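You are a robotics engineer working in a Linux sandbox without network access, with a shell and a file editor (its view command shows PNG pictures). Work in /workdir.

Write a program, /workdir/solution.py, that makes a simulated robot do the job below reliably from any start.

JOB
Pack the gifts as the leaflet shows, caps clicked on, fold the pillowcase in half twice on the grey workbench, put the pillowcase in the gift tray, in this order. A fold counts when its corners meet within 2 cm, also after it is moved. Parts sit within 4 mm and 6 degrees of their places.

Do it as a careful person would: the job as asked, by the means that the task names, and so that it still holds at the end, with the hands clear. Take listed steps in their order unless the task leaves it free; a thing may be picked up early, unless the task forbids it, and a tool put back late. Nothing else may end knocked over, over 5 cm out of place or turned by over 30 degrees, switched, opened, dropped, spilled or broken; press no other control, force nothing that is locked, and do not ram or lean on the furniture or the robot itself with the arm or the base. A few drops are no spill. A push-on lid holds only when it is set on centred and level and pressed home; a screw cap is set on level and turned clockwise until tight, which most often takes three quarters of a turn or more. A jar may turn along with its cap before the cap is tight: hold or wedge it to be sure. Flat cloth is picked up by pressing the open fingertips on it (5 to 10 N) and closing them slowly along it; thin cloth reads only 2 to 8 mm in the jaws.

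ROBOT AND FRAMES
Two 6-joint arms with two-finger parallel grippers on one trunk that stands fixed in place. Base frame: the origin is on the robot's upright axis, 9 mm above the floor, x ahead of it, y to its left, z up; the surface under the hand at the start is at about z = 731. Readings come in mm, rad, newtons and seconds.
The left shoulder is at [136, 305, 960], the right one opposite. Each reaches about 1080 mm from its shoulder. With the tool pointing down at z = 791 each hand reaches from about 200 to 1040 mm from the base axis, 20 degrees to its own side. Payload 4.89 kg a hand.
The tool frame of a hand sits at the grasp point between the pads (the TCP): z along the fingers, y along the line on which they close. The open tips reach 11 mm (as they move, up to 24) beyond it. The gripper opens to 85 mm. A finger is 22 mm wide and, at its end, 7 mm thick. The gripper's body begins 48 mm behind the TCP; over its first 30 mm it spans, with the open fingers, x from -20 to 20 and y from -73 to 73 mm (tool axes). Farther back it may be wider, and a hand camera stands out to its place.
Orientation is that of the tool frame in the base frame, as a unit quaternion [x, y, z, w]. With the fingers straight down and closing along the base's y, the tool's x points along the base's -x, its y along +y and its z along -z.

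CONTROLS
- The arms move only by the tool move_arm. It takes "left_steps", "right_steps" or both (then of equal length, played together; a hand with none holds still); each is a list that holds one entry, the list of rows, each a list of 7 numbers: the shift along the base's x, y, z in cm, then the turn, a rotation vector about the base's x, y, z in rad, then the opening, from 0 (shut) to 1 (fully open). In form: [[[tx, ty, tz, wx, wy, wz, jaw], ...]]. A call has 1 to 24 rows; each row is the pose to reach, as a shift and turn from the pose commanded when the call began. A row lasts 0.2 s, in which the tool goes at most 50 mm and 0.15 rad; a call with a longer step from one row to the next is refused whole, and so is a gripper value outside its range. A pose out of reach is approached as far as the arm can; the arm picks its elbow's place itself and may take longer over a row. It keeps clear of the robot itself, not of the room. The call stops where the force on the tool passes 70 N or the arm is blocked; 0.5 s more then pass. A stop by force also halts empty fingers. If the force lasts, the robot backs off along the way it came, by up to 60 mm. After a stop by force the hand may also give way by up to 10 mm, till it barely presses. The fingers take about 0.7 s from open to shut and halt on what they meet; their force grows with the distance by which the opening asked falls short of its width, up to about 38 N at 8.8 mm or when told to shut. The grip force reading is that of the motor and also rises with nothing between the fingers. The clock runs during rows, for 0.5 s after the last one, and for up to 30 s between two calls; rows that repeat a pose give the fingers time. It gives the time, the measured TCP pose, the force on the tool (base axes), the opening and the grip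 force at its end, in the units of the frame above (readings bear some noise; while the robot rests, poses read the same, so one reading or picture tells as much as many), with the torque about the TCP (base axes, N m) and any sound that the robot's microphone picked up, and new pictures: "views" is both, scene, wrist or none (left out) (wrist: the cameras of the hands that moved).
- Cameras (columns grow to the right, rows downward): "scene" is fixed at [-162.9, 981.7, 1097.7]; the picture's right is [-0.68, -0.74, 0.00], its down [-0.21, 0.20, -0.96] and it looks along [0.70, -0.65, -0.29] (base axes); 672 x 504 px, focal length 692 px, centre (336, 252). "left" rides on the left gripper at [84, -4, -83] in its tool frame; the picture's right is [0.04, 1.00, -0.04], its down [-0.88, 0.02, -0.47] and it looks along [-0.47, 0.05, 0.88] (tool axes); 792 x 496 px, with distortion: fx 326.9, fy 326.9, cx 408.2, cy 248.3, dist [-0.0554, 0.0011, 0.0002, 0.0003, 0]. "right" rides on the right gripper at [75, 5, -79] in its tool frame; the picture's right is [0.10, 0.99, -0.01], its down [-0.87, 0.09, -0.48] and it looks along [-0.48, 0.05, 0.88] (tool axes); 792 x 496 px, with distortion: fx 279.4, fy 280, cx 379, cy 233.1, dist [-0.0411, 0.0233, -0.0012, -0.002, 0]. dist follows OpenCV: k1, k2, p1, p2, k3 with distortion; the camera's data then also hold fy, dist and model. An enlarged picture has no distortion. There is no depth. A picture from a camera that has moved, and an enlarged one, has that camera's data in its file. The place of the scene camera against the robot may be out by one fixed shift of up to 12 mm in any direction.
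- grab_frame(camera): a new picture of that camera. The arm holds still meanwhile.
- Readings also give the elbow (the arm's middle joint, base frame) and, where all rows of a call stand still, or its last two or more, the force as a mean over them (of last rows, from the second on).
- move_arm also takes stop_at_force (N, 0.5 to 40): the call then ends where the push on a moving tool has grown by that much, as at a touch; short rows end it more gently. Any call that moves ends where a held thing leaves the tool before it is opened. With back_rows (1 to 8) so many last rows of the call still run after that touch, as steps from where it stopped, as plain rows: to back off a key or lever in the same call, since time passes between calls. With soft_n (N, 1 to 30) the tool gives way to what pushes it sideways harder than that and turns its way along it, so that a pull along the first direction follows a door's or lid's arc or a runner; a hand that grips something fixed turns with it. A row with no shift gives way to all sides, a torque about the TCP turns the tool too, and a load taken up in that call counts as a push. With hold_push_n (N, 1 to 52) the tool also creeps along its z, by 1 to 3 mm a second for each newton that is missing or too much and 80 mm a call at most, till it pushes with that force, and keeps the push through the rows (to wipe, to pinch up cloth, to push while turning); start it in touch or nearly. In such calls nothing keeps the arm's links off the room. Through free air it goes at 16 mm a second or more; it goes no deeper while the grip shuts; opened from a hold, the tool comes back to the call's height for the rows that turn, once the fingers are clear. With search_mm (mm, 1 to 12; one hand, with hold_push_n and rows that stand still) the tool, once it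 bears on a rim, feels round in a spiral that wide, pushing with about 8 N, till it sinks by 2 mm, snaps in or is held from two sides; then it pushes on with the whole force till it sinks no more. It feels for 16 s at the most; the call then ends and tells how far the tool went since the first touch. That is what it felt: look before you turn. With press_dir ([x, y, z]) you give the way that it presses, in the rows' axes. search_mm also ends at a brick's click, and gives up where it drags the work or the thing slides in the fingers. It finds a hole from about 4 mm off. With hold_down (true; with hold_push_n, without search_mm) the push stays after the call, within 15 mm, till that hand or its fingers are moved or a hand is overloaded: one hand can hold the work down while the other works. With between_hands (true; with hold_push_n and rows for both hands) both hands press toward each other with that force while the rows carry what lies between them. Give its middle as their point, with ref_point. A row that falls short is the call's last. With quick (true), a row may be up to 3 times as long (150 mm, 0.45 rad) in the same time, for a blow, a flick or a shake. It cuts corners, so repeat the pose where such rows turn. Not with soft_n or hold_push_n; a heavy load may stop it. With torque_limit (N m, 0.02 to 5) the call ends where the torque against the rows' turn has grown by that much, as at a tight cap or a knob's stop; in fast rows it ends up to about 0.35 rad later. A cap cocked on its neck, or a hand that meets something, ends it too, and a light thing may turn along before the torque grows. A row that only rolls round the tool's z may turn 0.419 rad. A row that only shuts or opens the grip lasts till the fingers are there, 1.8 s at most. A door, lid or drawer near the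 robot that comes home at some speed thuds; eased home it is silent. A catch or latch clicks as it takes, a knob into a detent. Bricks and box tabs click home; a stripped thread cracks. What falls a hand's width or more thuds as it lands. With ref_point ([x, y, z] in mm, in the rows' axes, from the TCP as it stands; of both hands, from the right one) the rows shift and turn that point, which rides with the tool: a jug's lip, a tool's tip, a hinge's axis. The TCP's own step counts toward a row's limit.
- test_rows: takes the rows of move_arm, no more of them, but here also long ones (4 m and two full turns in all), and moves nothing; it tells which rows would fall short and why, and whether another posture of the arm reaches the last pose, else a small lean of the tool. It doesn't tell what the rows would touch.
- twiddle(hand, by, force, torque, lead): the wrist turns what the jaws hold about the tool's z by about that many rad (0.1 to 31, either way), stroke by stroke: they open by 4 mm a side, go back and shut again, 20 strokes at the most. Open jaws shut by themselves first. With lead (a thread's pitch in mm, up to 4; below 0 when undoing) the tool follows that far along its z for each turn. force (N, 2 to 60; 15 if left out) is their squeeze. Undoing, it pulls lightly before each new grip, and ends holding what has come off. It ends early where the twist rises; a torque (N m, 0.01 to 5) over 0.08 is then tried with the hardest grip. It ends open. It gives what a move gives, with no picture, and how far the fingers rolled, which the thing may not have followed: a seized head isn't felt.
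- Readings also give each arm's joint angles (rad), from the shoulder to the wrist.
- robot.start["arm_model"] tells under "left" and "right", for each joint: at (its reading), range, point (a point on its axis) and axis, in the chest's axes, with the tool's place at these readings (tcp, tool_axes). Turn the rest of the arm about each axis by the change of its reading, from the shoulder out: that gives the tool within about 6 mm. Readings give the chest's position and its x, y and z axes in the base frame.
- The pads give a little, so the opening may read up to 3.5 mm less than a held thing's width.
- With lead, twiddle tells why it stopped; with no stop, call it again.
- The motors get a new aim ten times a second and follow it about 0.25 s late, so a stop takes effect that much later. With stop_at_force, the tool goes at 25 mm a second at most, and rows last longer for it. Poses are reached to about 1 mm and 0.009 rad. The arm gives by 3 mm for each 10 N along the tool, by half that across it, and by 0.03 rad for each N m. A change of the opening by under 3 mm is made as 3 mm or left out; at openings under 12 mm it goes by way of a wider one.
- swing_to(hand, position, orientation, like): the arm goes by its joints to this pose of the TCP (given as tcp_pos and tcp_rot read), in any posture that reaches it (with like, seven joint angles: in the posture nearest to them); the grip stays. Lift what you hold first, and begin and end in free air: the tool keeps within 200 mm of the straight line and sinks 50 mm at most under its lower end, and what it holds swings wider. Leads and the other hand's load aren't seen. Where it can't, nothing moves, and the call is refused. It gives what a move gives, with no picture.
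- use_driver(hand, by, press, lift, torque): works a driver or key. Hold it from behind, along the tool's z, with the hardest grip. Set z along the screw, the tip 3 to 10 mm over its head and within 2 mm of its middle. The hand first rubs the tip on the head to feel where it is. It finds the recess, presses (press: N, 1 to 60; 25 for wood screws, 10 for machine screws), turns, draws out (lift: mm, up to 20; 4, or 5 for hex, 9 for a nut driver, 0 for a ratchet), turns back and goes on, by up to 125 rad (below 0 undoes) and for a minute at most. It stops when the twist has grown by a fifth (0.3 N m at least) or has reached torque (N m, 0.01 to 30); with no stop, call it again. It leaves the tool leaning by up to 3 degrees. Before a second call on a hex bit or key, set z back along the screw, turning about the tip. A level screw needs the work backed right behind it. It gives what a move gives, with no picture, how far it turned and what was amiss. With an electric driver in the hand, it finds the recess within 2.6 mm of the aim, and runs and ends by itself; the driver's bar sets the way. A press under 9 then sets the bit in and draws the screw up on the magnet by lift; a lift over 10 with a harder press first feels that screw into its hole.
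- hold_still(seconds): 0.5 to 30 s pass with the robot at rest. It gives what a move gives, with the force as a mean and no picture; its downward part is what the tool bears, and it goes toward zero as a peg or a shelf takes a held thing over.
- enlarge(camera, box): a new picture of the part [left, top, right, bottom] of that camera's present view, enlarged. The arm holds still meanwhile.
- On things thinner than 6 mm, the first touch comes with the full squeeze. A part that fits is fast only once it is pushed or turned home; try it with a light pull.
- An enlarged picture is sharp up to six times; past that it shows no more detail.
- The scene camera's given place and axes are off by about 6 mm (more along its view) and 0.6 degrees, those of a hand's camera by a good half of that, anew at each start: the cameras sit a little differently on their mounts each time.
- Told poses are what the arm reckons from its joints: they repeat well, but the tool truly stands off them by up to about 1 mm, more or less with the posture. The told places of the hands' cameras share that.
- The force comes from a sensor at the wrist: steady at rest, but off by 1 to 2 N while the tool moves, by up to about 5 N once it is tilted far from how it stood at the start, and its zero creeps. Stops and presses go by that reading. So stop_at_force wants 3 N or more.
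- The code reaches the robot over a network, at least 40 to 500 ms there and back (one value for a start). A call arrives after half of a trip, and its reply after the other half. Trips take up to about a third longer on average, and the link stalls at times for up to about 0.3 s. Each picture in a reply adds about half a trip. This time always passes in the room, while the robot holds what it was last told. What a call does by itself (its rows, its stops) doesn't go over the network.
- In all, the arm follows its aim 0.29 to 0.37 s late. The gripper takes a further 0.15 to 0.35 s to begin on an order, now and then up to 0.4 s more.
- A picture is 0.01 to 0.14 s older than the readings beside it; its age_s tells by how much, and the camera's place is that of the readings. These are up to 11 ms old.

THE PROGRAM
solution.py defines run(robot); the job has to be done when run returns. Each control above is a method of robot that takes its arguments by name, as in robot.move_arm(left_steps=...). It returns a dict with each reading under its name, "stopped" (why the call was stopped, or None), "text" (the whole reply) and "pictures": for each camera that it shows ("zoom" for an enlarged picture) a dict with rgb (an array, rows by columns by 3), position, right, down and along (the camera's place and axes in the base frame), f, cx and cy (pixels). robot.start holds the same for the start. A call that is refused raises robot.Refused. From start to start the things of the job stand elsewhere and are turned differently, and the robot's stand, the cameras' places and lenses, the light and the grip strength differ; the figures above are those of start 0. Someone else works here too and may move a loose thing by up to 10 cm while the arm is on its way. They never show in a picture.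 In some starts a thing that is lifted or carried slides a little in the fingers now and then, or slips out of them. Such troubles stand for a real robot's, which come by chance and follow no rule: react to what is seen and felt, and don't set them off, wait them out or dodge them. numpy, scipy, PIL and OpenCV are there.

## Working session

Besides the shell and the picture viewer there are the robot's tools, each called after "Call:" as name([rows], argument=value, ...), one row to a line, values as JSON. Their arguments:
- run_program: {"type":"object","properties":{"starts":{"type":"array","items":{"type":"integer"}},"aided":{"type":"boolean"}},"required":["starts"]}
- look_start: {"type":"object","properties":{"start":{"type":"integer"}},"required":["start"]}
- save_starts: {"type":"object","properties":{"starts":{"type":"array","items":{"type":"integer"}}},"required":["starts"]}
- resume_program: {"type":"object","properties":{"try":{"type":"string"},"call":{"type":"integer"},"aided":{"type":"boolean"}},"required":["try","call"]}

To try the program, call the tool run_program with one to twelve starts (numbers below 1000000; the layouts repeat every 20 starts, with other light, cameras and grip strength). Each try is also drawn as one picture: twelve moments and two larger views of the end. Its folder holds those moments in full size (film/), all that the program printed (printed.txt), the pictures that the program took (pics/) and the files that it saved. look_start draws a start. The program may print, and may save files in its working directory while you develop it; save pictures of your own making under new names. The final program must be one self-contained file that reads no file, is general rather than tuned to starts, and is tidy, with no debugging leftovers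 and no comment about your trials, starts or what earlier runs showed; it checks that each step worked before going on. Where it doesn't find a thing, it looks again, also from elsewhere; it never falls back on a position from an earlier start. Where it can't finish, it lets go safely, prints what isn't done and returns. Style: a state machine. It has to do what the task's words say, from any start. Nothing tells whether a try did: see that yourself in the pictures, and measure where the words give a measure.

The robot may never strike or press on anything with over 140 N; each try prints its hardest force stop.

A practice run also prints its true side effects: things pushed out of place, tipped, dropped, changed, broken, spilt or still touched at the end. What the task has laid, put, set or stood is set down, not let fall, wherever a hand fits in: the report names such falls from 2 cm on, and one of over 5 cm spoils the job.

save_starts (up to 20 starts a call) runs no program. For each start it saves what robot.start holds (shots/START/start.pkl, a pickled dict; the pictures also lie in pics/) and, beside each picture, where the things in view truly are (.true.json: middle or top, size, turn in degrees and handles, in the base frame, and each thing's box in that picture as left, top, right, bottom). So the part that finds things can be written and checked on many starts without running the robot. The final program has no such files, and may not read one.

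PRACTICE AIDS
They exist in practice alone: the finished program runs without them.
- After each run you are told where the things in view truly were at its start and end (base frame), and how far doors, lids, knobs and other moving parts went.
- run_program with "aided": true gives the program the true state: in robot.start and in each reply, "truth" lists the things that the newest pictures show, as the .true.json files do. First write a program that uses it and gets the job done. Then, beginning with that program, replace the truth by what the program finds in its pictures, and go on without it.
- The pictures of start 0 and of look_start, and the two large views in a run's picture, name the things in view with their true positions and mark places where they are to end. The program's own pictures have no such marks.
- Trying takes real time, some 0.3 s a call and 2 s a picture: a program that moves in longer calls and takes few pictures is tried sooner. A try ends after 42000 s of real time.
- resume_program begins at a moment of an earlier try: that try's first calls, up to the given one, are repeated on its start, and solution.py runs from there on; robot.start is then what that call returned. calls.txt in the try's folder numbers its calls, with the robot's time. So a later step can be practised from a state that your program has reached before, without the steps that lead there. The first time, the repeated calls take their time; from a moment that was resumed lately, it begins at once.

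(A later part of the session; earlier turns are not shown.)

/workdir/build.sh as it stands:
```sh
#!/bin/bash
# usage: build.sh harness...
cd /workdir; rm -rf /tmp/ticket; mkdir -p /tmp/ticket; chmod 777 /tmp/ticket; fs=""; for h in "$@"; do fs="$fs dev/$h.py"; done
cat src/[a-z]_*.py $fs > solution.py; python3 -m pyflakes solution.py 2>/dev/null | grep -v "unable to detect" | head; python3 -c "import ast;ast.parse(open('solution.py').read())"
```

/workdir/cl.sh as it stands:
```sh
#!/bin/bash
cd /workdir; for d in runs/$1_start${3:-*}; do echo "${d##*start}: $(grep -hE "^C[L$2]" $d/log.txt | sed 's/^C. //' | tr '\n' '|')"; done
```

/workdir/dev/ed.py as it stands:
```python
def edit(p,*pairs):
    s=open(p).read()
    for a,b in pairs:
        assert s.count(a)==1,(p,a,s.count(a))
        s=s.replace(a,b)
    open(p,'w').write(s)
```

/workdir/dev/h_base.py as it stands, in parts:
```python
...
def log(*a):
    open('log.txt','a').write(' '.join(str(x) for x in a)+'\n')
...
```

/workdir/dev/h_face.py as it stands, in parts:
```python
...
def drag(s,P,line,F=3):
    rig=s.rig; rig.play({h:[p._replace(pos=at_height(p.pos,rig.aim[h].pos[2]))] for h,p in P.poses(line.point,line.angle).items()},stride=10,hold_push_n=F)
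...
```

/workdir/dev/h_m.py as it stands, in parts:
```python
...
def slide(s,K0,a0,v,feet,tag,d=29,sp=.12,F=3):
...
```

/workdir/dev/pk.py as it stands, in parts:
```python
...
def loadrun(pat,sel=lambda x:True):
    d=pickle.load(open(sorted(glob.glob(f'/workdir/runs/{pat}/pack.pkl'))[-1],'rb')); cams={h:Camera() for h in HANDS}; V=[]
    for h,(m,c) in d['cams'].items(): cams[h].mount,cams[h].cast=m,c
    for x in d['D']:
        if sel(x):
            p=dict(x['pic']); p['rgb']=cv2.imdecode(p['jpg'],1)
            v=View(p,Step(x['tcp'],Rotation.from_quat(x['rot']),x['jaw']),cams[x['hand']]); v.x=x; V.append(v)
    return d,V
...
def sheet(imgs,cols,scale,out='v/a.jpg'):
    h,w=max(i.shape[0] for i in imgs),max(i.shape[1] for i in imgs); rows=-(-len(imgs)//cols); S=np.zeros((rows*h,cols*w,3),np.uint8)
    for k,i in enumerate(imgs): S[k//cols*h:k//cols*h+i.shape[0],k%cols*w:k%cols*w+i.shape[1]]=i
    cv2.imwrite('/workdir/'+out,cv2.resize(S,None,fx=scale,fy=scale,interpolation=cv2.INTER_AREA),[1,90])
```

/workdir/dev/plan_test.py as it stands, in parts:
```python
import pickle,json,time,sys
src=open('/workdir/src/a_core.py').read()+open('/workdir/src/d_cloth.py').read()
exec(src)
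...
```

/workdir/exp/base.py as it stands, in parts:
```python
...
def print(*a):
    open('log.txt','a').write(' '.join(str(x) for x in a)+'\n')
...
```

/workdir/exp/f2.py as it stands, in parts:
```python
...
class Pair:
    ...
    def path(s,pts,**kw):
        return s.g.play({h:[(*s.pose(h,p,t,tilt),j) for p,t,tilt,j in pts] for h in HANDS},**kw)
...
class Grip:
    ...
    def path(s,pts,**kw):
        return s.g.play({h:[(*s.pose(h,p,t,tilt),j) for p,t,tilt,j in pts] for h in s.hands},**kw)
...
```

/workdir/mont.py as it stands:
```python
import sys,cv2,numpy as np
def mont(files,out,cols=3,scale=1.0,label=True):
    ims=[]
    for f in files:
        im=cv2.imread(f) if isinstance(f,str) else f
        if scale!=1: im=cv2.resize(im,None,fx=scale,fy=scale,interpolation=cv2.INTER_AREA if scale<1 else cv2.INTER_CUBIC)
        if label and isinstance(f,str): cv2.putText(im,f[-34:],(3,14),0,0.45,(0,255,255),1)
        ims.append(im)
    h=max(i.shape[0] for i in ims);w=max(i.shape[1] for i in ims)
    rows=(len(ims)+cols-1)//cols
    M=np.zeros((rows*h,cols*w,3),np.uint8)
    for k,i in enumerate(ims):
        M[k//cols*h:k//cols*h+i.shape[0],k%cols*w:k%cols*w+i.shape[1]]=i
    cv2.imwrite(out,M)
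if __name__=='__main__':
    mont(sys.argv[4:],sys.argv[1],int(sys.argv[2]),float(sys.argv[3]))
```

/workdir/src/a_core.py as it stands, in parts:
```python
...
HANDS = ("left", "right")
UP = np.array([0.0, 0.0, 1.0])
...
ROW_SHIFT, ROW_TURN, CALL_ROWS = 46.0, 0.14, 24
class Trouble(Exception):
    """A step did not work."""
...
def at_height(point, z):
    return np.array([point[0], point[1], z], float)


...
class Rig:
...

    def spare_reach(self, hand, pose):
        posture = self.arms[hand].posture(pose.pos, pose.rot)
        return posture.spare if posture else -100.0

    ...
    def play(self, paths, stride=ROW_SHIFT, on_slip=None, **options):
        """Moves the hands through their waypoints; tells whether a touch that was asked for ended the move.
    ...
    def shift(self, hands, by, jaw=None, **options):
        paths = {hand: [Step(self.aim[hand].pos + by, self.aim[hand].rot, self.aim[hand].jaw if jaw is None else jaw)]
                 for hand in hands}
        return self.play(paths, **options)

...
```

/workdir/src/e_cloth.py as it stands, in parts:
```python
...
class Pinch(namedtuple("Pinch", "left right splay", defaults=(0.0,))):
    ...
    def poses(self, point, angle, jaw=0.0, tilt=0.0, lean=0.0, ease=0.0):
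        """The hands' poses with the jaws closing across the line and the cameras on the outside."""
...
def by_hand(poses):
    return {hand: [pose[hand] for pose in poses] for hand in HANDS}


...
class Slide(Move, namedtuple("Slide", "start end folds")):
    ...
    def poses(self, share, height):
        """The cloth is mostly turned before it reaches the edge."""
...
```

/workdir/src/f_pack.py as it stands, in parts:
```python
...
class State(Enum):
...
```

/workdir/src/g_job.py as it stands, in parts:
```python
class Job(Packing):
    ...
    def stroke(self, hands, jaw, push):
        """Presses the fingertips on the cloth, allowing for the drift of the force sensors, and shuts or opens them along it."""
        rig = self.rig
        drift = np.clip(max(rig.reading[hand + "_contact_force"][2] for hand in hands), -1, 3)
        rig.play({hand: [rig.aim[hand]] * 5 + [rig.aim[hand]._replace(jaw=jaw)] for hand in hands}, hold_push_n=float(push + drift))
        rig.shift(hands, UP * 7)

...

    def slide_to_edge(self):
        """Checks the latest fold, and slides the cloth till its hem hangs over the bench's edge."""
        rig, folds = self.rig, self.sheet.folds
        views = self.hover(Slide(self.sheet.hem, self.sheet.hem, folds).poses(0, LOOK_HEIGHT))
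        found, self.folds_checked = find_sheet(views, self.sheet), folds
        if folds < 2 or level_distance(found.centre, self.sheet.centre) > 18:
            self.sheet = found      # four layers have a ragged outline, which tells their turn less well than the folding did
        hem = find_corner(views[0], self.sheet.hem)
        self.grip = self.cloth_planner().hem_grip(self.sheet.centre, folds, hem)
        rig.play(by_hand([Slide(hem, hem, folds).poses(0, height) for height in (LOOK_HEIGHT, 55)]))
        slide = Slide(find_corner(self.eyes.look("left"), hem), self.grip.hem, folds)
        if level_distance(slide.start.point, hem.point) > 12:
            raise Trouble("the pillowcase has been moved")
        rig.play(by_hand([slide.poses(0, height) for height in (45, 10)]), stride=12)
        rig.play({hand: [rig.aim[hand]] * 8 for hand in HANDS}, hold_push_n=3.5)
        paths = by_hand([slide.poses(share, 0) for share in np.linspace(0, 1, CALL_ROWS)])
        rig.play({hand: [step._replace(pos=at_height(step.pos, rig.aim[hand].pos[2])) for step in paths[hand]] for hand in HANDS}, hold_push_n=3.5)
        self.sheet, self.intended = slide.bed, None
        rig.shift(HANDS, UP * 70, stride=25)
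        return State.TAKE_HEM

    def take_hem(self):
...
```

```bash
cd /workdir; ./cl.sh 069 C; grep -n "left the tool\|the tool" runs/069_start6008/log.txt | cut -c1-250; cat dev/t17.py
```

```text
19: x0.94|edge 4.1 0.1deg z-0.8|F0 e-1,1 s0.99|j3/2|F1 1,-1 -1,0 s0.66 d6 |SLID 0.98 -1,2 -2,3 @-31,319|SLID 0.94 -1,2 -2,3 @-31,319|TAKE 0.94 -5,6 -4,7 @27,312|j2/3 -0.6|FOLD 0.90 -2,37 -1,1 0,3 -4,36 @-221,315|FOLD 0.94 none @-226,520|FOLD 1.00 -4,19 -1,1 0,3 -5,18 @-221,314|FOLD 0.95 none @-228,519|F2 G6 (s0.89 d12 148x201)|SLID 0.99 -3,5 -3,1 -2,2 -4,2 @-220,313|SLID 0.98 -3,5 -3,1 -2,2 -4,2 @-221,313|TAKE 0.94 -2,11 -6,6 -4,7 -3,7 @25,338|j5/6 176 0.50 0.2 0.00 0.00|t0.52/1|t0.52/1|END G9 (s0.83 d8 150x202)|
4: x0.94|edge 2.9 0.2deg z-0.3|F0 e0,2 s0.99|j3/2|F1 2,0 -3,0 s0.82 d7 |SLID 0.97 -4,3 -4,5 @-32,300|SLID 0.93 -5,5 -4,7 @-31,298|TAKE 0.96 -5,8 -5,10 @27,295|j2/3 -0.6|FOLD 1.00 -11,32 -6,-1 -2,0 -12,31 @-219,293|FOLD 0.99 none @-226,489|FOLD 0.98 -12,16 -6,-1 -3,1 -14,15 @-219,291|FOLD 0.98 none @-231,491|F2 G8 (s0.86 d10 151x200)|SLID 0.99 -7,4 -8,-1 -4,1 -9,1 @-219,288|SLID 0.94 -7,5 -9,1 -5,2 -10,2 @-220,288|TAKE 0.95 -6,14 -8,8 -4,10 -8,9 @26,316|j4/6 176 0.50 0.2 0.00 0.00|t0.47/1|t0.47/1|END G9 (s0.80 d6 151x201)|
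6000: x1.00|edge 5.2 -0.4deg z-0.7|F0 e-1,0 s0.98|j2/2|F1 2,-1 0,-2 s0.76 d12|SLID 0.99 0,1 -2,3 @-92,280|SLID 0.99 0,2 -1,3 @-92,280|TAKE 0.98 -4,5 -4,8 @30,386|j3/3 -0.4|FOLD 1.00 -6,33 -2,0 1,1 -8,33 @-216,385|FOLD 0.99 none @-226,587|FOLD 0.99 -2,20 -3,0 1,0 -4,20 @-216,384|FOLD 0.99 none @-226,586|F2 G7 (s0.81 d13 149x201)|SLID 0.95 1,3 -4,3 -1,3 -2,0 @-218,382|SLID 0.95 1,3 -4,3 -1,3 -2,0 @-218,382|TAKE 0.83 -1,6 -8,5 -6,5 -6,2 @30,413|j5/8 180 0.50 0.2 0.00 0.00|t0.59/2|t0.59/2|END G10 (s0.70 d7 151x205)|
6008: x1.00|edge 3.3 -0.1deg z-0.3|F0 e-1,1 s0.93|j3/2|F1 3,0 -2,1 s0.68 d12|SLID 0.97 1,0 1,3 @-36,280|SLID 0.92 0,1 0,4 @-35,280|TAKE 0.99 -1,2 -1,5 @26,279|j3/3 -0.6|FOLD 0.87 -2,35 -2,1 2,3 -7,33 @-221,279|FOLD 0.97 none @-226,475|FOLD 0.92 -4,17 -4,1 0,3 -8,16 @-221,278|FOLD 0.95 none @-227,474|F2 G8 (s0.77 d11 148x199)|SLID 0.85 1,5 -4,4 0,5 -5,1 @-223,277|SLID 0.86 1,5 -4,3 0,5 -4,0 @-222,278|TAKE 0.78 14,17 -6,0 -2,2 -5,0 @15,295|TROUBLE TAKE_HEM the hem does not hang over the edge as it should|edge 3.1 -0.1deg z-0.3|F2 G27 (s0.70 d9 152x198)|SLID 0.75 14,19 -4,0 0,3 -3,0 @13,294|SLID 0.75 15,19 -4,0 0,2 -3,0 @13,295|TAKE 0.84 16,22 -6,2 -1,3 -3,2 @24,296|j5/6 180 0.50 0.2 0.00 0.00|t0.52/1|t0.53/0|END G25 (s0.43 d9 152x199)|
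# top-down rectified crops of the cloth: run tag[:hand][#n],... starts
import sys; sys.path.insert(0,'dev')
from pk import *
run=sys.argv[1]; tags=sys.argv[2].split(','); I=[]
for st in sys.argv[3:] or sorted(f.split('start')[1] for f in glob.glob(f'runs/{run}_start*')):
    r,st=st.split('/') if '/' in st else (run,st)
    d,V=loadrun(f'{r}_start{st}',lambda x:any(x['tag'].startswith(t.split('#')[0].split(':')[0]) for t in tags))
    for t in tags:
        t,*n=t.split('#'); t,*h=t.split(':'); W=[v for v in V if v.x['tag'].startswith(t) and v.x['hand'][0]==(h or 'r')[0]]; n=int(n[0]) if n else 0
        if len(W)<=n or not W: I.append(np.zeros((10,10,3),np.uint8)); continue
        v=W[n]; sh=Sheet(*v.x['sheet']); a=v.x['tray'][1]; ch=Chart(sh.centre+UP*5,a-np.pi/2,(300,300) if sh.folds==2 else (420,420),(300 if sh.folds==2 else 420)/360)
        im=v.sample(ch.points())[0][::-1,:,::-1].astype(np.float32); lo,hi=np.percentile(im[im.sum(-1)>0],[3,99.5]); im=(np.clip((im-lo)/(hi-lo),0,1)**1.6*255).astype(np.uint8).copy()
        cv2.putText(im,f"{st} {t}",(5,18),0,.55,(0,255,0),2); I.append(im)
c=len(tags) if 2<len(tags)<6 else 4 if len(tags)==2 else 5
sheet(I,c,1)
```

```bash
cd /workdir; grep -h -B1 -A1 "'hold_push_n': 3.5" runs/069_start6008/log.txt | cut -c1-250 | sed 's/ real=[0-9]*//; s/ g[0-9.]*//g'; python3 - <<'E'
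import sys; sys.path.insert(0,'dev')
from pk import *
d,V=loadrun('069_start6008',lambda x:x['tag'] in('SLIDE_TO_EDGE','TAKE_HEM','CHECK_TRAY'))
print([(i,v.x['tag'][:4],v.x['hand'][0],v.x['n']) for i,v in enumerate(V)])
sheet([V[i].rgb[...,::-1] for i in (4,6,7,9,10,13)],2,0.85)
E
```

```text
  [62] t=156.6  l:[472.1, 172.6, 783.2] F[0.6, 0.4, 1.1] T[-0.03, 0.09, 0.0] o0.0 r:[501.4, 27.9, 783.4] F[0.7, 0.2, 0.1] T[-0.06, 0.08, 0.01] o0.0  
  [63] t=159.3 {'hold_push_n': 3.5} l:[471.9, 172.7, 780.6] F[1.0, 0.0, 0.9] T[0.02, 0.14, -0.01] o0.0 r:[501.9, 28.8, 776.0] F[0.0, -0.9, 4.5] T[-0.06, 0.09, -0.01] o0.0  
  [64] t=165.3 {'hold_push_n': 3.5} l:[411.4, 167.7, 776.6] F[1.8, 0.4, 4.1] T[-0.02, 0.11, -0.02] o0.0 r:[441.0, 23.7, 776.2] F[2.4, 0.0, 3.4] T[-0.04, 0.14, 0.01] o0.0  
  [65] t=167.0  l:[411.0, 167.3, 845.7] F[0.1, -0.1, 0.3] T[0.0, 0.02, -0.01] o0.0 r:[440.4, 23.2, 844.3] F[0.5, -0.2, 0.4] T[0.01, 0.06, -0.02] o0.0  
--
  [85] t=206.6  l:[571.9, 145.3, 783.1] F[0.3, 0.7, 0.9] T[-0.06, 0.03, 0.01] o0.0 r:[501.4, 28.7, 784.4] F[1.1, -0.1, 0.0] T[0.01, 0.15, 0.01] o0.0  
  [86] t=209.4 {'hold_push_n': 3.5} l:[571.9, 145.6, 780.0] F[0.6, 0.1, 0.7] T[0.0, 0.06, 0.0] o0.0 r:[501.1, 28.8, 779.1] F[1.1, 0.5, 3.0] T[-0.04, 0.2, 0.01] o0.0  
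  [87] t=215.4 {'hold_push_n': 3.5} l:[411.7, 130.7, 777.6] F[2.1, 0.0, 5.6] T[-0.04, 0.07, -0.03] o0.0 r:[526.8, 57.0, 778.7] F[1.3, -0.3, 1.6] T[0.03, 0.11, -0.01] o0.0  
  [88] t=217.2  l:[410.2, 131.3, 845.9] F[0.5, 0.7, 1.3] T[-0.08, 0.09, -0.02] o0.0 r:[526.8, 57.2, 848.6] F[0.6, -0.6, -0.3] T[0.09, 0.09, -0.03] o0.0  
--
  [110] t=268.0  l:[422.2, 139.0, 784.0] F[0.0, 0.2, 1.0] T[-0.02, 0.01, 0.01] o0.0 r:[530.6, 55.2, 782.8] F[1.3, -0.1, 0.3] T[0.0, 0.16, 0.01] o0.0  
  [111] t=270.8 {'hold_push_n': 3.5} l:[422.5, 139.0, 781.4] F[-0.1, 0.5, 1.2] T[-0.04, -0.01, -0.02] o0.0 r:[530.3, 55.9, 778.3] F[0.3, 0.0, 4.2] T[-0.01, 0.05, 0.0] o0.0  
  [112] t=276.8 {'hold_push_n': 3.5} l:[411.6, 137.4, 777.9] F[0.8, -0.5, 4.3] T[0.01, -0.02, 0.01] o0.0 r:[526.2, 62.5, 777.7] F[1.7, -1.2, 3.2] T[0.07, 0.08, -0.01] o0.0  
  [113] t=278.5  l:[411.0, 137.0, 847.5] F[0.2, 0.5, 0.9] T[-0.07, 0.03, -0.02] o0.0 r:[525.8, 62.5, 845.9] F[0.9, 0.3, -0.5] T[-0.05, 0.13, -0.01] o0.0  
[(0, 'SLID', 'l', 58), (1, 'SLID', 'r', 59), (2, 'SLID', 'l', 61), (3, 'TAKE', 'l', 67), (4, 'SLID', 'l', 81), (5, 'SLID', 'r', 82), (6, 'SLID', 'l', 84), (7, 'TAKE', 'l', 90), (8, 'SLID', 'l', 106), (9, 'SLID', 'r', 107), (10, 'SLID', 'l', 109), (11, 'TAKE', 'l', 115), (12, 'CHEC', 'r', 129), (13, 'CHEC', 'r', 131), (14, 'CHEC', 'r', 133)]
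```

View /workdir/v/a.jpg

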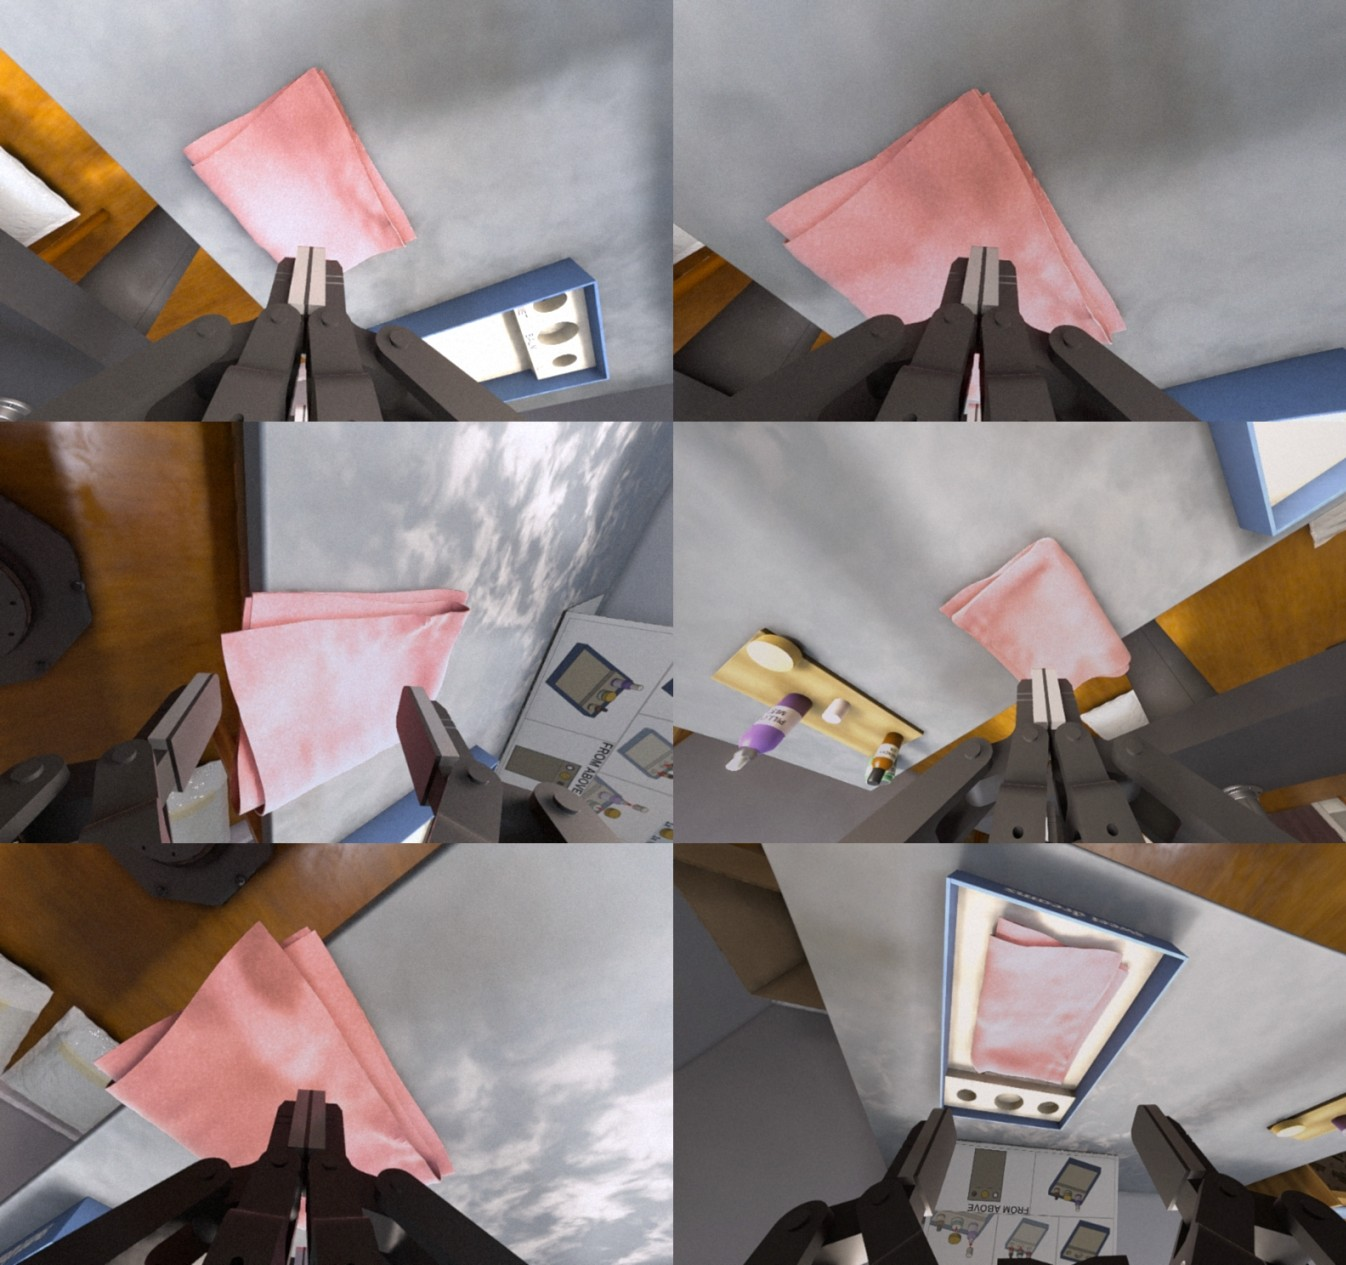

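```bash
cd /workdir/dev; python3 - <<'E'
from ed import edit
edit('/workdir/src/a_core.py',
('''    def spare_reach(self, hand, pose):
''','''    def upward_forces(self, hands):
        """The mean upward force on each of these hands at rest; in free air, that is the drift of its sensor."""
        reading = self.robot.hold_still(seconds=1.0)
        return np.array([reading.get(hand + "_mean force", reading[hand + "_contact_force"])[2] for hand in hands])

    def spare_reach(self, hand, pose):
'''))
edit('/workdir/src/g_job.py',
('''        drift = np.clip(max(rig.reading[hand + "_contact_force"][2] for hand in hands), -1, 3)
        rig.play({hand: [rig.aim[hand]] * 5 + [rig.aim[hand]._replace(jaw=jaw)] for hand in hands}, hold_push_n=float(push + drift))
''','''        push += float(rig.upward_forces(hands).max())
        rig.play({hand: [rig.aim[hand]] * 5 + [rig.aim[hand]._replace(jaw=jaw)] for hand in hands}, hold_push_n=push)
'''),
('''    def slide_to_edge(self):
''','''    def drag(self, slide, push=3.5):
        """Slides the cloth, but only once both hands bear on it: a lighter touch would move the top layer alone."""
        rig = self.rig
        rig.play(by_hand([slide.poses(0, height) for height in (45, 10)]), stride=12)
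        drift = rig.upward_forces(HANDS)
        asked = push + float(max(drift.max(), 0))
        for _ in range(5):
            rig.play({hand: [rig.aim[hand]] * 8 for hand in HANDS}, hold_push_n=asked)
            if (rig.upward_forces(HANDS) - drift).min() > 0.6 * push:
                break
        else:
            raise Trouble("the fingertips do not bear on the pillowcase")
        paths = by_hand([slide.poses(share, 0) for share in np.linspace(0, 1, CALL_ROWS)])
        rig.play({hand: [step._replace(pos=at_height(step.pos, rig.aim[hand].pos[2])) for step in paths[hand]] for hand in HANDS}, hold_push_n=asked)
        self.sheet, self.intended = slide.bed, None
        rig.shift(HANDS, UP * 70, stride=25)

    def slide_to_edge(self):
'''),
('''        rig.play(by_hand([slide.poses(0, height) for height in (45, 10)]), stride=12)
        rig.play({hand: [rig.aim[hand]] * 8 for hand in HANDS}, hold_push_n=3.5)
        paths = by_hand([slide.poses(share, 0) for share in np.linspace(0, 1, CALL_ROWS)])
        rig.play({hand: [step._replace(pos=at_height(step.pos, rig.aim[hand].pos[2])) for step in paths[hand]] for hand in HANDS}, hold_push_n=3.5)
        self.sheet, self.intended = slide.bed, None
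        rig.shift(HANDS, UP * 70, stride=25)
        return State.TAKE_HEM
''','''        self.drag(slide)
        return State.TAKE_HEM
'''))
E
cd ..; grep -n "def drag" -A18 src/g_job.py | head -5; grep -c "def stroke" src/g_job.py
python3 - <<'E'
import glob,re,numpy as np
rows=[]
for f in sorted(glob.glob('/workdir/runs/0[45]*/log.txt')+glob.glob('/workdir/runs/06*/log.txt')):
    A=open(f).read().split('\n'); I=[i for i,l in enumerate(A) if "'hold_push_n': 3.5}" in l and ' l:' in l and ' r:' in l]
    if len(I)<4: continue
    i=I[2]; F=lambda l:[float(x.split(',')[2]) for x in re.findall(r'F\[([^\]]*)\]',l)]
    def gap(l):
        P=np.array([[float(a),float(b)] for a,b in re.findall(r' (-?\d+),(-?\d+)',l)]); return round(np.linalg.norm(P[:,None]-P,axis=2).max()) if len(P)==4 else -1
    b=[l for l in A[:i] if l.startswith('CC SLID')]; a=[l for l in A[i:] if l.startswith('CC TAKE')]
    if a and b and len(F(A[i-1]))==2: rows.append((gap(a[0])-gap(b[-1]),gap(a[0]),f[14:-8],F(A[i-1]),F(A[i]),F(A[i+1])))
rows.sort(reverse=True); print(len(rows)); [print(r) for r in rows[:8]]; print('low touch'); [print(r) for r in rows if min(np.subtract(r[4],r[3]))<1.5]
E
```

```text
100:    def drag(self, slide, push=3.5):
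101-        """Slides the cloth, but only once both hands bear on it: a lighter touch would move the top layer alone."""
102-        rig = self.rig
103-        rig.play(by_hand([slide.poses(0, height) for height in (45, 10)]), stride=12)
104-        drift = rig.upward_forces(HANDS)
1
40
(19, 26, '069_start6008', [0.9, 0.0], [0.7, 3.0], [5.6, 1.6])
(4, 7, '058_start4000', [0.3, 1.0], [3.6, 3.0], [4.6, 3.1])
(3, 15, '058_start4012', [0.2, 0.5], [3.1, 2.8], [5.0, 2.5])
(3, 8, '058_start4007', [0.1, 0.4], [3.2, 2.7], [5.0, 1.7])
(3, 5, '061_start4027', [0.1, 1.1], [3.0, 2.5], [5.0, 1.4])
(2, 11, '061_start4032', [1.2, -0.1], [1.8, 2.7], [5.8, 1.1])
(2, 7, '069_start6000', [0.2, 0.8], [2.8, 2.7], [5.6, 2.7])
(2, 7, '057_start4011', [0.1, 0.5], [4.5, 2.7], [5.0, 2.7])
low touch
(19, 26, '069_start6008', [0.9, 0.0], [0.7, 3.0], [5.6, 1.6])
(3, 5, '061_start4027', [0.1, 1.1], [3.0, 2.5], [5.0, 1.4])
(2, 11, '061_start4032', [1.2, -0.1], [1.8, 2.7], [5.8, 1.1])
(2, 6, '069_start19', [0.4, 0.9], [3.2, 2.0], [6.5, 2.3])
(1, 9, '057_start4010', [1.3, -0.6], [1.4, 3.5], [6.4, 2.0])
(1, 9, '056_start6', [-0.1, 2.0], [4.0, 1.1], [4.2, 3.4])
(1, 8, '056_start4', [1.1, 0.7], [1.0, 2.8], [4.9, 2.1])
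(1, 6, '069_start4', [0.3, 0.8], [2.0, 2.3], [4.9, 2.7])
(1, 6, '055_start2', [0.4, 0.7], [2.9, 1.9], [5.2, 2.0])
(0, 10, '057_start4005', [0.3, 1.2], [3.3, 2.2], [4.9, 2.2])
(0, 4, '058_start4006', [0.0, 0.6], [3.1, 0.9], [5.5, 1.9])
(0, 4, '055_start4', [0.7, 0.6], [3.5, 1.8], [5.2, 1.1])
(0, -1, '058_start4002', [0.3, 0.6], [5.4, 1.0], [3.0, 3.8])
(-1, 16, '057_start4009', [-0.5, 1.2], [3.9, 2.1], [5.6, 2.4])
(-2, 5, '056_start7', [0.3, 0.7], [4.2, 1.5], [5.4, 2.5])
(-4, 5, '057_start4015', [0.6, 1.6], [3.1, 1.9], [5.4, 2.0])
```

```bash
cd /workdir; ./build.sh h_base h_job x1; grep -c upward_forces solution.py
```

```text
4
```

Call:
run_program(starts=[6008,4010,4032,4002,4012,4009], aided=true)

```text
start 6008: the program ran to its end; ended at 299 s after 117 calls; force stops 0; side effects: none; picture: runs/070_start6008/film.png
truly, at the start (base frame, mm): pillow mist bottle middle [598.0, 461.0, 810.0], turned 132.0 degrees; sleep balm jar middle [416.0, 514.0, 777.0], turned -55.0 degrees; lavender oil bottle middle [451.0, 429.0, 798.0], turned -88.0 degrees; white spray cap middle [553.0, 418.0, 772.0], turned -125.0 degrees; balm lid middle [656.0, 378.0, 766.0], turned 75.0 degrees; pillowcase middle [612.0, 130.0, 750.0], its own corners [[399.0, 278.0, 750.0], [412.0, -23.0, 750.0], [815.0, -11.0, 752.0], [802.0, 290.0, 750.0]], 100% lying open; grey workbench top [787.0, 110.0, 750.0], turned -87.0 degrees; gift tray top [570.0, -237.0, 753.0], turned -87.0 degrees; small gift board middle [560.0, 448.0, 754.0], turned -95.0 degrees
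truly, at the end (base frame, mm): pillow mist bottle middle [598.0, 461.0, 810.0], turned 132.0 degrees; sleep balm jar middle [416.0, 514.0, 777.0], turned -55.0 degrees; lavender oil bottle middle [451.0, 429.0, 798.0], turned -88.0 degrees; white spray cap middle [553.0, 418.0, 772.0], turned -125.0 degrees; balm lid middle [656.0, 378.0, 766.0], turned 75.0 degrees; pillowcase middle [570.0, -236.0, 759.0], its own corners [[470.0, -171.0, 762.0], [473.0, -165.0, 756.0], [471.0, -166.0, 758.0], [478.0, -164.0, 759.0]], 28% lying open; grey workbench top [787.0, 110.0, 750.0], turned -87.0 degrees; gift tray top [570.0, -237.0, 753.0], turned -87.0 degrees; small gift board middle [560.0, 448.0, 754.0], turned -95.0 degrees

start 4010: the program ran to its end; ended at 257 s after 115 calls; force stops 0; side effects: none; picture: runs/070_start4010/film.png
truly, at the start (base frame, mm): pillow mist bottle middle [697.0, 281.0, 799.0], turned 156.0 degrees; sleep balm jar middle [488.0, 337.0, 768.0], turned 90.0 degrees; lavender oil bottle middle [733.0, 214.0, 787.0], turned -3.0 degrees; white spray cap middle [728.0, 346.0, 762.0], turned -174.0 degrees; balm lid middle [611.0, 272.0, 756.0], turned -81.0 degrees; pillowcase middle [609.0, -26.0, 741.0], its own corners [[428.0, 158.0, 741.0], [385.0, -140.0, 741.0], [783.0, -202.0, 743.0], [826.0, 96.0, 741.0]], 100% lying open; grey workbench top [778.0, -79.0, 740.0], turned -98.0 degrees; gift tray top [501.0, -380.0, 744.0], turned -98.0 degrees; small gift board middle [634.0, 313.0, 744.0], turned -109.0 degrees; gift tray middle [540.0, -385.0, 760.0], turned -98.0 degrees
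truly, at the end (base frame, mm): pillow mist bottle middle [697.0, 281.0, 799.0], turned 156.0 degrees; sleep balm jar middle [488.0, 337.0, 768.0], turned 90.0 degrees; lavender oil bottle middle [733.0, 214.0, 787.0], turned -3.0 degrees; white spray cap middle [728.0, 346.0, 762.0], turned -174.0 degrees; balm lid middle [611.0, 272.0, 756.0], turned -81.0 degrees; pillowcase middle [496.0, -384.0, 749.0], its own corners [[409.0, -303.0, 751.0], [412.0, -300.0, 745.0], [409.0, -303.0, 749.0], [414.0, -297.0, 749.0]], 27% lying open; grey workbench top [778.0, -79.0, 740.0], turned -98.0 degrees; gift tray top [501.0, -380.0, 744.0], turned -98.0 degrees; gift tray middle [540.0, -385.0, 760.0], turned -98.0 degrees

start 4032: the program ran to its end; ended at 280 s after 113 calls; force stops 0; side effects: none; picture: runs/070_start4032/film.png
truly, at the start (base frame, mm): pillow mist bottle middle [539.0, 95.0, 803.0], turned -4.0 degrees; sleep balm jar middle [502.0, 199.0, 772.0], turned 177.0 degrees; lavender oil bottle middle [641.0, 201.0, 790.0], turned -66.0 degrees; white spray cap middle [751.0, 102.0, 763.0], turned -3.0 degrees; balm lid middle [798.0, 147.0, 756.0], turned -66.0 degrees; pillowcase middle [602.0, -167.0, 740.0], its own corners [[441.0, 35.0, 740.0], [367.0, -257.0, 740.0], [756.0, -361.0, 742.0], [830.0, -69.0, 740.0]], 100% lying open; grey workbench top [764.0, -238.0, 740.0], turned -104.0 degrees; gift tray top [453.0, -507.0, 744.0], turned -104.0 degrees; small gift board middle [649.0, 142.0, 744.0], turned -92.0 degrees; gift tray middle [495.0, -517.0, 761.0], turned -104.0 degrees; gift set leaflet middle [958.0, -319.0, 874.0], turned -104.0 degrees
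truly, at the end (base frame, mm): pillow mist bottle middle [539.0, 95.0, 803.0], turned -4.0 degrees; sleep balm jar middle [502.0, 199.0, 772.0], turned 177.0 degrees; lavender oil bottle middle [641.0, 201.0, 790.0], turned -66.0 degrees; white spray cap middle [751.0, 102.0, 763.0], turned -3.0 degrees; balm lid middle [798.0, 147.0, 756.0], turned -66.0 degrees; pillowcase middle [447.0, -509.0, 747.0], its own corners [[375.0, -417.0, 749.0], [381.0, -413.0, 745.0], [378.0, -413.0, 747.0], [378.0, -411.0, 748.0]], 25% lying open; grey workbench top [764.0, -238.0, 740.0], turned -104.0 degrees; gift tray top [453.0, -507.0, 744.0], turned -104.0 degrees; gift tray middle [495.0, -517.0, 761.0], turned -104.0 degrees

start 4002: the program ran to its end; ended at 274 s after 113 calls; force stops 0; side effects: none; picture: runs/070_start4002/film.png
truly, at the start (base frame, mm): pillow mist bottle middle [635.0, 298.0, 797.0], turned -36.0 degrees; sleep balm jar middle [423.0, 363.0, 765.0], turned 90.0 degrees; lavender oil bottle middle [471.0, 255.0, 786.0], turned 107.0 degrees; white spray cap middle [612.0, 198.0, 761.0], turned 61.0 degrees; balm lid middle [395.0, 218.0, 755.0], turned -38.0 degrees; pillowcase middle [519.0, -63.0, 740.0], its own corners [[335.0, 120.0, 740.0], [295.0, -179.0, 740.0], [694.0, -237.0, 741.0], [734.0, 61.0, 740.0]], 100% lying open; grey workbench top [688.0, -114.0, 739.0], turned -97.0 degrees; gift tray top [415.0, -418.0, 743.0], turned -97.0 degrees; gift set leaflet middle [905.0, -176.0, 870.0], turned -117.0 degrees; small gift board middle [497.0, 267.0, 743.0], turned -97.0 degrees; gift tray middle [453.0, -423.0, 758.0], turned -97.0 degrees
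truly, at the end (base frame, mm): pillow mist bottle middle [635.0, 298.0, 797.0], turned -36.0 degrees; sleep balm jar middle [423.0, 363.0, 765.0], turned 90.0 degrees; lavender oil bottle middle [471.0, 255.0, 786.0], turned 107.0 degrees; white spray cap middle [612.0, 198.0, 761.0], turned 61.0 degrees; balm lid middle [395.0, 215.0, 755.0], turned -35.0 degrees; pillowcase middle [407.0, -424.0, 748.0], its own corners [[328.0, -336.0, 750.0], [325.0, -336.0, 745.0], [326.0, -336.0, 748.0], [336.0, -333.0, 747.0]], 26% lying open; grey workbench top [688.0, -114.0, 739.0], turned -97.0 degrees; gift tray top [415.0, -418.0, 743.0], turned -97.0 degrees; gift tray middle [453.0, -423.0, 758.0], turned -97.0 degrees; small gift board middle [497.0, 267.0, 743.0], turned -97.0 degrees

start 4012: the program ran to its end; ended at 404 s after 196 calls; force stops 0; side effects: none; picture: runs/070_start4012/film.png
truly, at the start (base frame, mm): pillow mist bottle middle [539.0, 95.0, 803.0], turned -4.0 degrees; sleep balm jar middle [502.0, 199.0, 772.0], turned 177.0 degrees; lavender oil bottle middle [641.0, 201.0, 790.0], turned -66.0 degrees; white spray cap middle [751.0, 102.0, 763.0], turned -3.0 degrees; balm lid middle [798.0, 147.0, 756.0], turned -66.0 degrees; pillowcase middle [602.0, -167.0, 740.0], its own corners [[441.0, 35.0, 740.0], [367.0, -257.0, 740.0], [756.0, -361.0, 742.0], [830.0, -69.0, 740.0]], 100% lying open; grey workbench top [764.0, -238.0, 740.0], turned -104.0 degrees; gift tray top [453.0, -507.0, 744.0], turned -104.0 degrees; small gift board middle [649.0, 142.0, 744.0], turned -92.0 degrees; gift tray middle [495.0, -517.0, 761.0], turned -104.0 degrees; gift set leaflet middle [958.0, -319.0, 874.0], turned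 -104.0 degrees
truly, at the end (base frame, mm): pillow mist bottle middle [521.0, -518.0, 766.0], turned -63.0 degrees; sleep balm jar middle [502.0, 199.0, 772.0], turned 177.0 degrees; lavender oil bottle middle [641.0, 201.0, 790.0], turned -66.0 degrees; white spray cap middle [751.0, 102.0, 763.0], turned -3.0 degrees; balm lid middle [798.0, 147.0, 756.0], turned -66.0 degrees; pillowcase middle [463.0, -492.0, 760.0], its own corners [[386.0, -407.0, 746.0], [378.0, -432.0, 745.0], [376.0, -431.0, 747.0], [385.0, -415.0, 746.0]], 23% lying open; gift tray top [453.0, -507.0, 744.0], turned -104.0 degrees; gift tray middle [495.0, -517.0, 761.0], turned -104.0 degrees
FOLD_TWICE: a corner of the pillowcase is not where it should be
TAKE_HEM: the hem does not hang over the edge as it should
TAKE_HEM: the pillowcase is not in both hands
SLIDE_TO_EDGE: the pillowcase does not lie as it should

start 4009: the program ran to its end; ended at 281 s after 117 calls; force stops 0; side effects: none; picture: runs/070_start4009/film.png
truly, at the start (base frame, mm): pillow mist bottle middle [771.0, 96.0, 799.0], turned 62.0 degrees; sleep balm jar middle [652.0, 238.0, 776.0], turned 154.0 degrees; lavender oil bottle middle [814.0, 312.0, 760.0], turned 167.0 degrees; white spray cap middle [843.0, 134.0, 767.0], turned 100.0 degrees; balm lid middle [687.0, 149.0, 760.0], turned 57.0 degrees; pillowcase middle [689.0, -140.0, 745.0], its own corners [[530.0, 64.0, 745.0], [453.0, -227.0, 745.0], [841.0, -335.0, 746.0], [918.0, -44.0, 745.0]], 100% lying open; grey workbench top [850.0, -212.0, 744.0], turned -104.0 degrees; gift tray top [538.0, -478.0, 748.0], turned -104.0 degrees; gift tray middle [578.0, -488.0, 765.0], turned -104.0 degrees
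truly, at the end (base frame, mm): pillow mist bottle middle [771.0, 96.0, 799.0], turned 62.0 degrees; sleep balm jar middle [652.0, 238.0, 776.0], turned 154.0 degrees; lavender oil bottle middle [814.0, 312.0, 760.0], turned 167.0 degrees; white spray cap middle [843.0, 134.0, 767.0], turned 100.0 degrees; balm lid middle [687.0, 149.0, 760.0], turned 57.0 degrees; pillowcase middle [533.0, -479.0, 753.0], its own corners [[456.0, -386.0, 756.0], [464.0, -385.0, 750.0], [461.0, -384.0, 752.0], [462.0, -383.0, 754.0]], 26% lying open; grey workbench top [850.0, -212.0, 744.0], turned -104.0 degrees; gift tray top [538.0, -478.0, 748.0], turned -104.0 degrees; gift tray middle [578.0, -488.0, 765.0], turned -104.0 degrees
```

```bash
cd /workdir; ./cl.sh 070 | cut -c1-330; python3 - <<'E'
import sys; sys.path.insert(0,'dev')
from pk import *
d,V=loadrun('070_start4012',lambda x:x['tag'] in('FOLD_ONCE','SLIDE_TO_EDGE','TAKE_HEM') and x['hand']=='left')
print([(i,v.x['tag'][:4],v.x['n'],v.x['truth']['pillow mist bottle']['centre']) for i,v in enumerate(V)][:6])
sheet([V[i].rgb[...,::-1] for i in (0,2)],2,0.6)
E
grep -h -A3 "'seconds'" runs/070_start6008/log.txt | cut -c1-250 | sed 's/ real=[0-9]*//; s/ g[0-9.]*//g; s/ T\[[^]]*\]//g' | grep "^  \["
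```

```text
4002: x0.96|edge 2.9 0.2deg z-1.0|F0 e-2,0 s0.94|j3/2|F1 3,0 -2,0 s0.72 d10|j2/3 -0.6|F2 G7 (s0.76 d12 148x198)|j4/6 176 0.50 0.1 0.15 0.60|t0.50/0|t0.51/0|END G12 (s0.71 d5 152x202)|
4009: x1.07|edge 4.1 -0.3deg z0.3|F0 e-1,0 s0.98|j2/2|F1 1,0 -2,0 s0.75 d8 |j2/3 -0.4|F2 G6 (s0.86 d13 151x199)|j4/7 185 0.95 0.2 0.30 0.00|t0.32/1|t0.32/1|END G10 (s0.78 d5 148x204)|
4010: x0.98|edge 4.7 0.4deg z0.3|F0 e0,0 s0.98|j3/2|F1 1,1 -2,1 s0.73 d13|j2/2 -0.6|F2 G8 (s0.84 d11 150x200)|j4/7 181 0.50 0.2 0.00 0.00|t0.54/0|t0.54/0|END G8 (s0.77 d6 152x203)|
4012: x1.07|edge 3.8 0.2deg z-0.8|F0 e-2,1 s0.99|j3/3|F1 0,-32 -1,2 s0.62 d8 |j2/2 -0.6|TROUBLE FOLD_TWICE a corner of the pillowcase is not where it should be|edge 3.9 0.2deg z-0.8|F2 G28 (s0.57 d13 149x212)|TROUBLE TAKE_HEM the hem does not hang over the edge as it should|edge 3.8 0.2deg z-0.8|F2 G26 (s0.61 d13 143x203)|TROUBL
4032: x1.07|edge 4.5 0.2deg z-1.7|F0 e-1,0 s0.99|j3/2|F1 0,0 -3,1 s0.70 d9 |j2/3 -0.6|F2 G9 (s0.82 d14 147x201)|j5/7 185 0.65 0.1 0.45 0.00|t0.47/1|t0.47/1|END G8 (s0.78 d8 148x198)|
6008: x1.00|edge 3.7 -0.1deg z-1.7|F0 e-2,1 s0.92|j3/3|F1 2,0 -2,1 s0.63 d14|j3/3 -0.6|F2 G8 (s0.81 d10 152x198)|j5/8 180 0.50 0.2 0.00 0.00|t0.54/1|t0.54/1|END G11 (s0.48 d9 152x196)|
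[(0, 'FOLD', 44, [539.0, 95.0, 803.0]), (1, 'FOLD', 47, [539.0, 95.0, 803.0]), (2, 'SLID', 59, [522.0, -32.0, 760.0]), (3, 'SLID', 62, [522.0, -32.0, 760.0]), (4, 'TAKE', 70, [476.0, -19.0, 760.0]), (5, 'SLID', 92, [486.0, -16.0, 762.0])]
  [50] t=123.9 {'seconds': 1.0} l:[604.4, 263.3, 781.7] F[0.5, -0.1, 0.4] o48.2 r:[612.4, 6.0, 781.4] F[0.7, -0.4, 0.0] o47.9  
  [51] t=131.1 {'hold_push_n': 8.76} l:[605.2, 263.0, 775.0] F[-1.2, -0.1, 7.7] o3.2 r:[612.6, 6.1, 775.3] F[-0.1, 0.7, 8.1] o3.2  
  [52] t=132.5  l:[604.4, 263.2, 778.4] F[-0.2, -0.5, 0.2] o2.9 r:[612.8, 5.8, 777.4] F[0.7, -0.5, -0.2] o2.9  
  [64] t=163.2 {'seconds': 1.0} l:[470.6, 173.6, 781.7] F[0.1, 0.4, 0.8] o0.0 r:[500.9, 29.0, 781.3] F[0.1, -0.2, 0.2] o0.0  
  [65] t=166.0 {'hold_push_n': 4.43} l:[470.5, 172.8, 776.8] F[0.6, 0.7, 3.4] o0.0 r:[500.7, 30.4, 776.2] F[1.6, -1.2, 4.4] o0.0  
  [66] t=168.0 {'seconds': 1.0} l:[470.4, 172.9, 776.8] F[0.9, 0.8, 3.7] o0.0 r:[500.8, 29.9, 776.3] F[0.9, 0.8, 4.4] o0.0  
  [67] t=173.9 {'hold_push_n': 4.43} l:[411.8, 153.6, 776.4] F[1.2, 0.1, 3.7] o0.0 r:[442.3, 8.7, 776.3] F[2.1, 0.8, 4.5] o0.0  
  [68] t=175.7  l:[411.6, 154.0, 845.6] F[0.5, 0.1, 0.6] o0.0 r:[440.8, 8.3, 844.4] F[0.5, 0.1, 0.0] o0.0  
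  [92] t=221.1 {'seconds': 1.0} l:[573.8, 137.6, 781.9] F[0.5, 0.2, 1.4] o0.0 r:[513.1, 15.1, 782.5] F[1.8, 0.0, 0.2] o0.0  
  [93] t=223.9 {'hold_push_n': 4.89} l:[573.6, 137.0, 778.1] F[0.8, 0.9, 4.5] o0.0 r:[512.7, 15.9, 779.3] F[1.0, 0.3, 4.6] o0.0  
  [94] t=225.9 {'seconds': 1.0} l:[573.6, 137.0, 778.1] F[0.9, 0.8, 4.5] o0.0 r:[512.9, 15.9, 779.2] F[0.6, 0.3, 5.0] o0.0  
  [95] t=231.9 {'hold_push_n': 4.89} l:[411.6, 117.9, 778.0] F[2.7, -0.2, 6.0] o0.0 r:[527.0, 42.9, 777.7] F[1.4, -0.4, 2.7] o0.0  
  [96] t=233.7  l:[410.4, 118.6, 845.2] F[0.1, 0.3, 0.8] o0.0 r:[526.7, 43.2, 846.4] F[0.4, 0.2, 0.1] o0.0  
```

View /workdir/v/a.jpg

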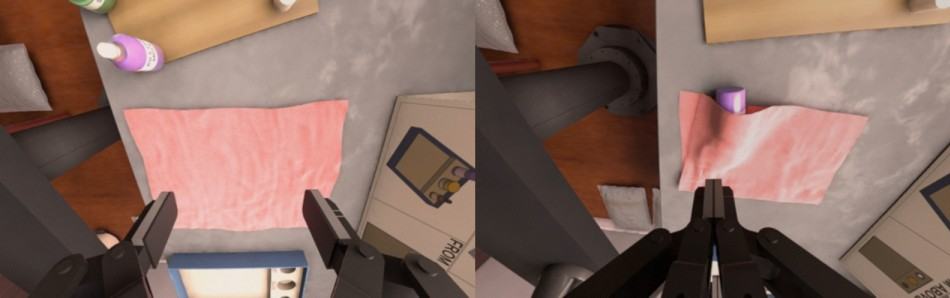

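```bash
cd /workdir; ./build.sh; cp solution.py cand_071.py; rm -rf src_bak_071; cp -r src src_bak_071; wc -l solution.py; grep -n "open(\|pickle\|truth" solution.py
```

```text
2230 solution.py
```

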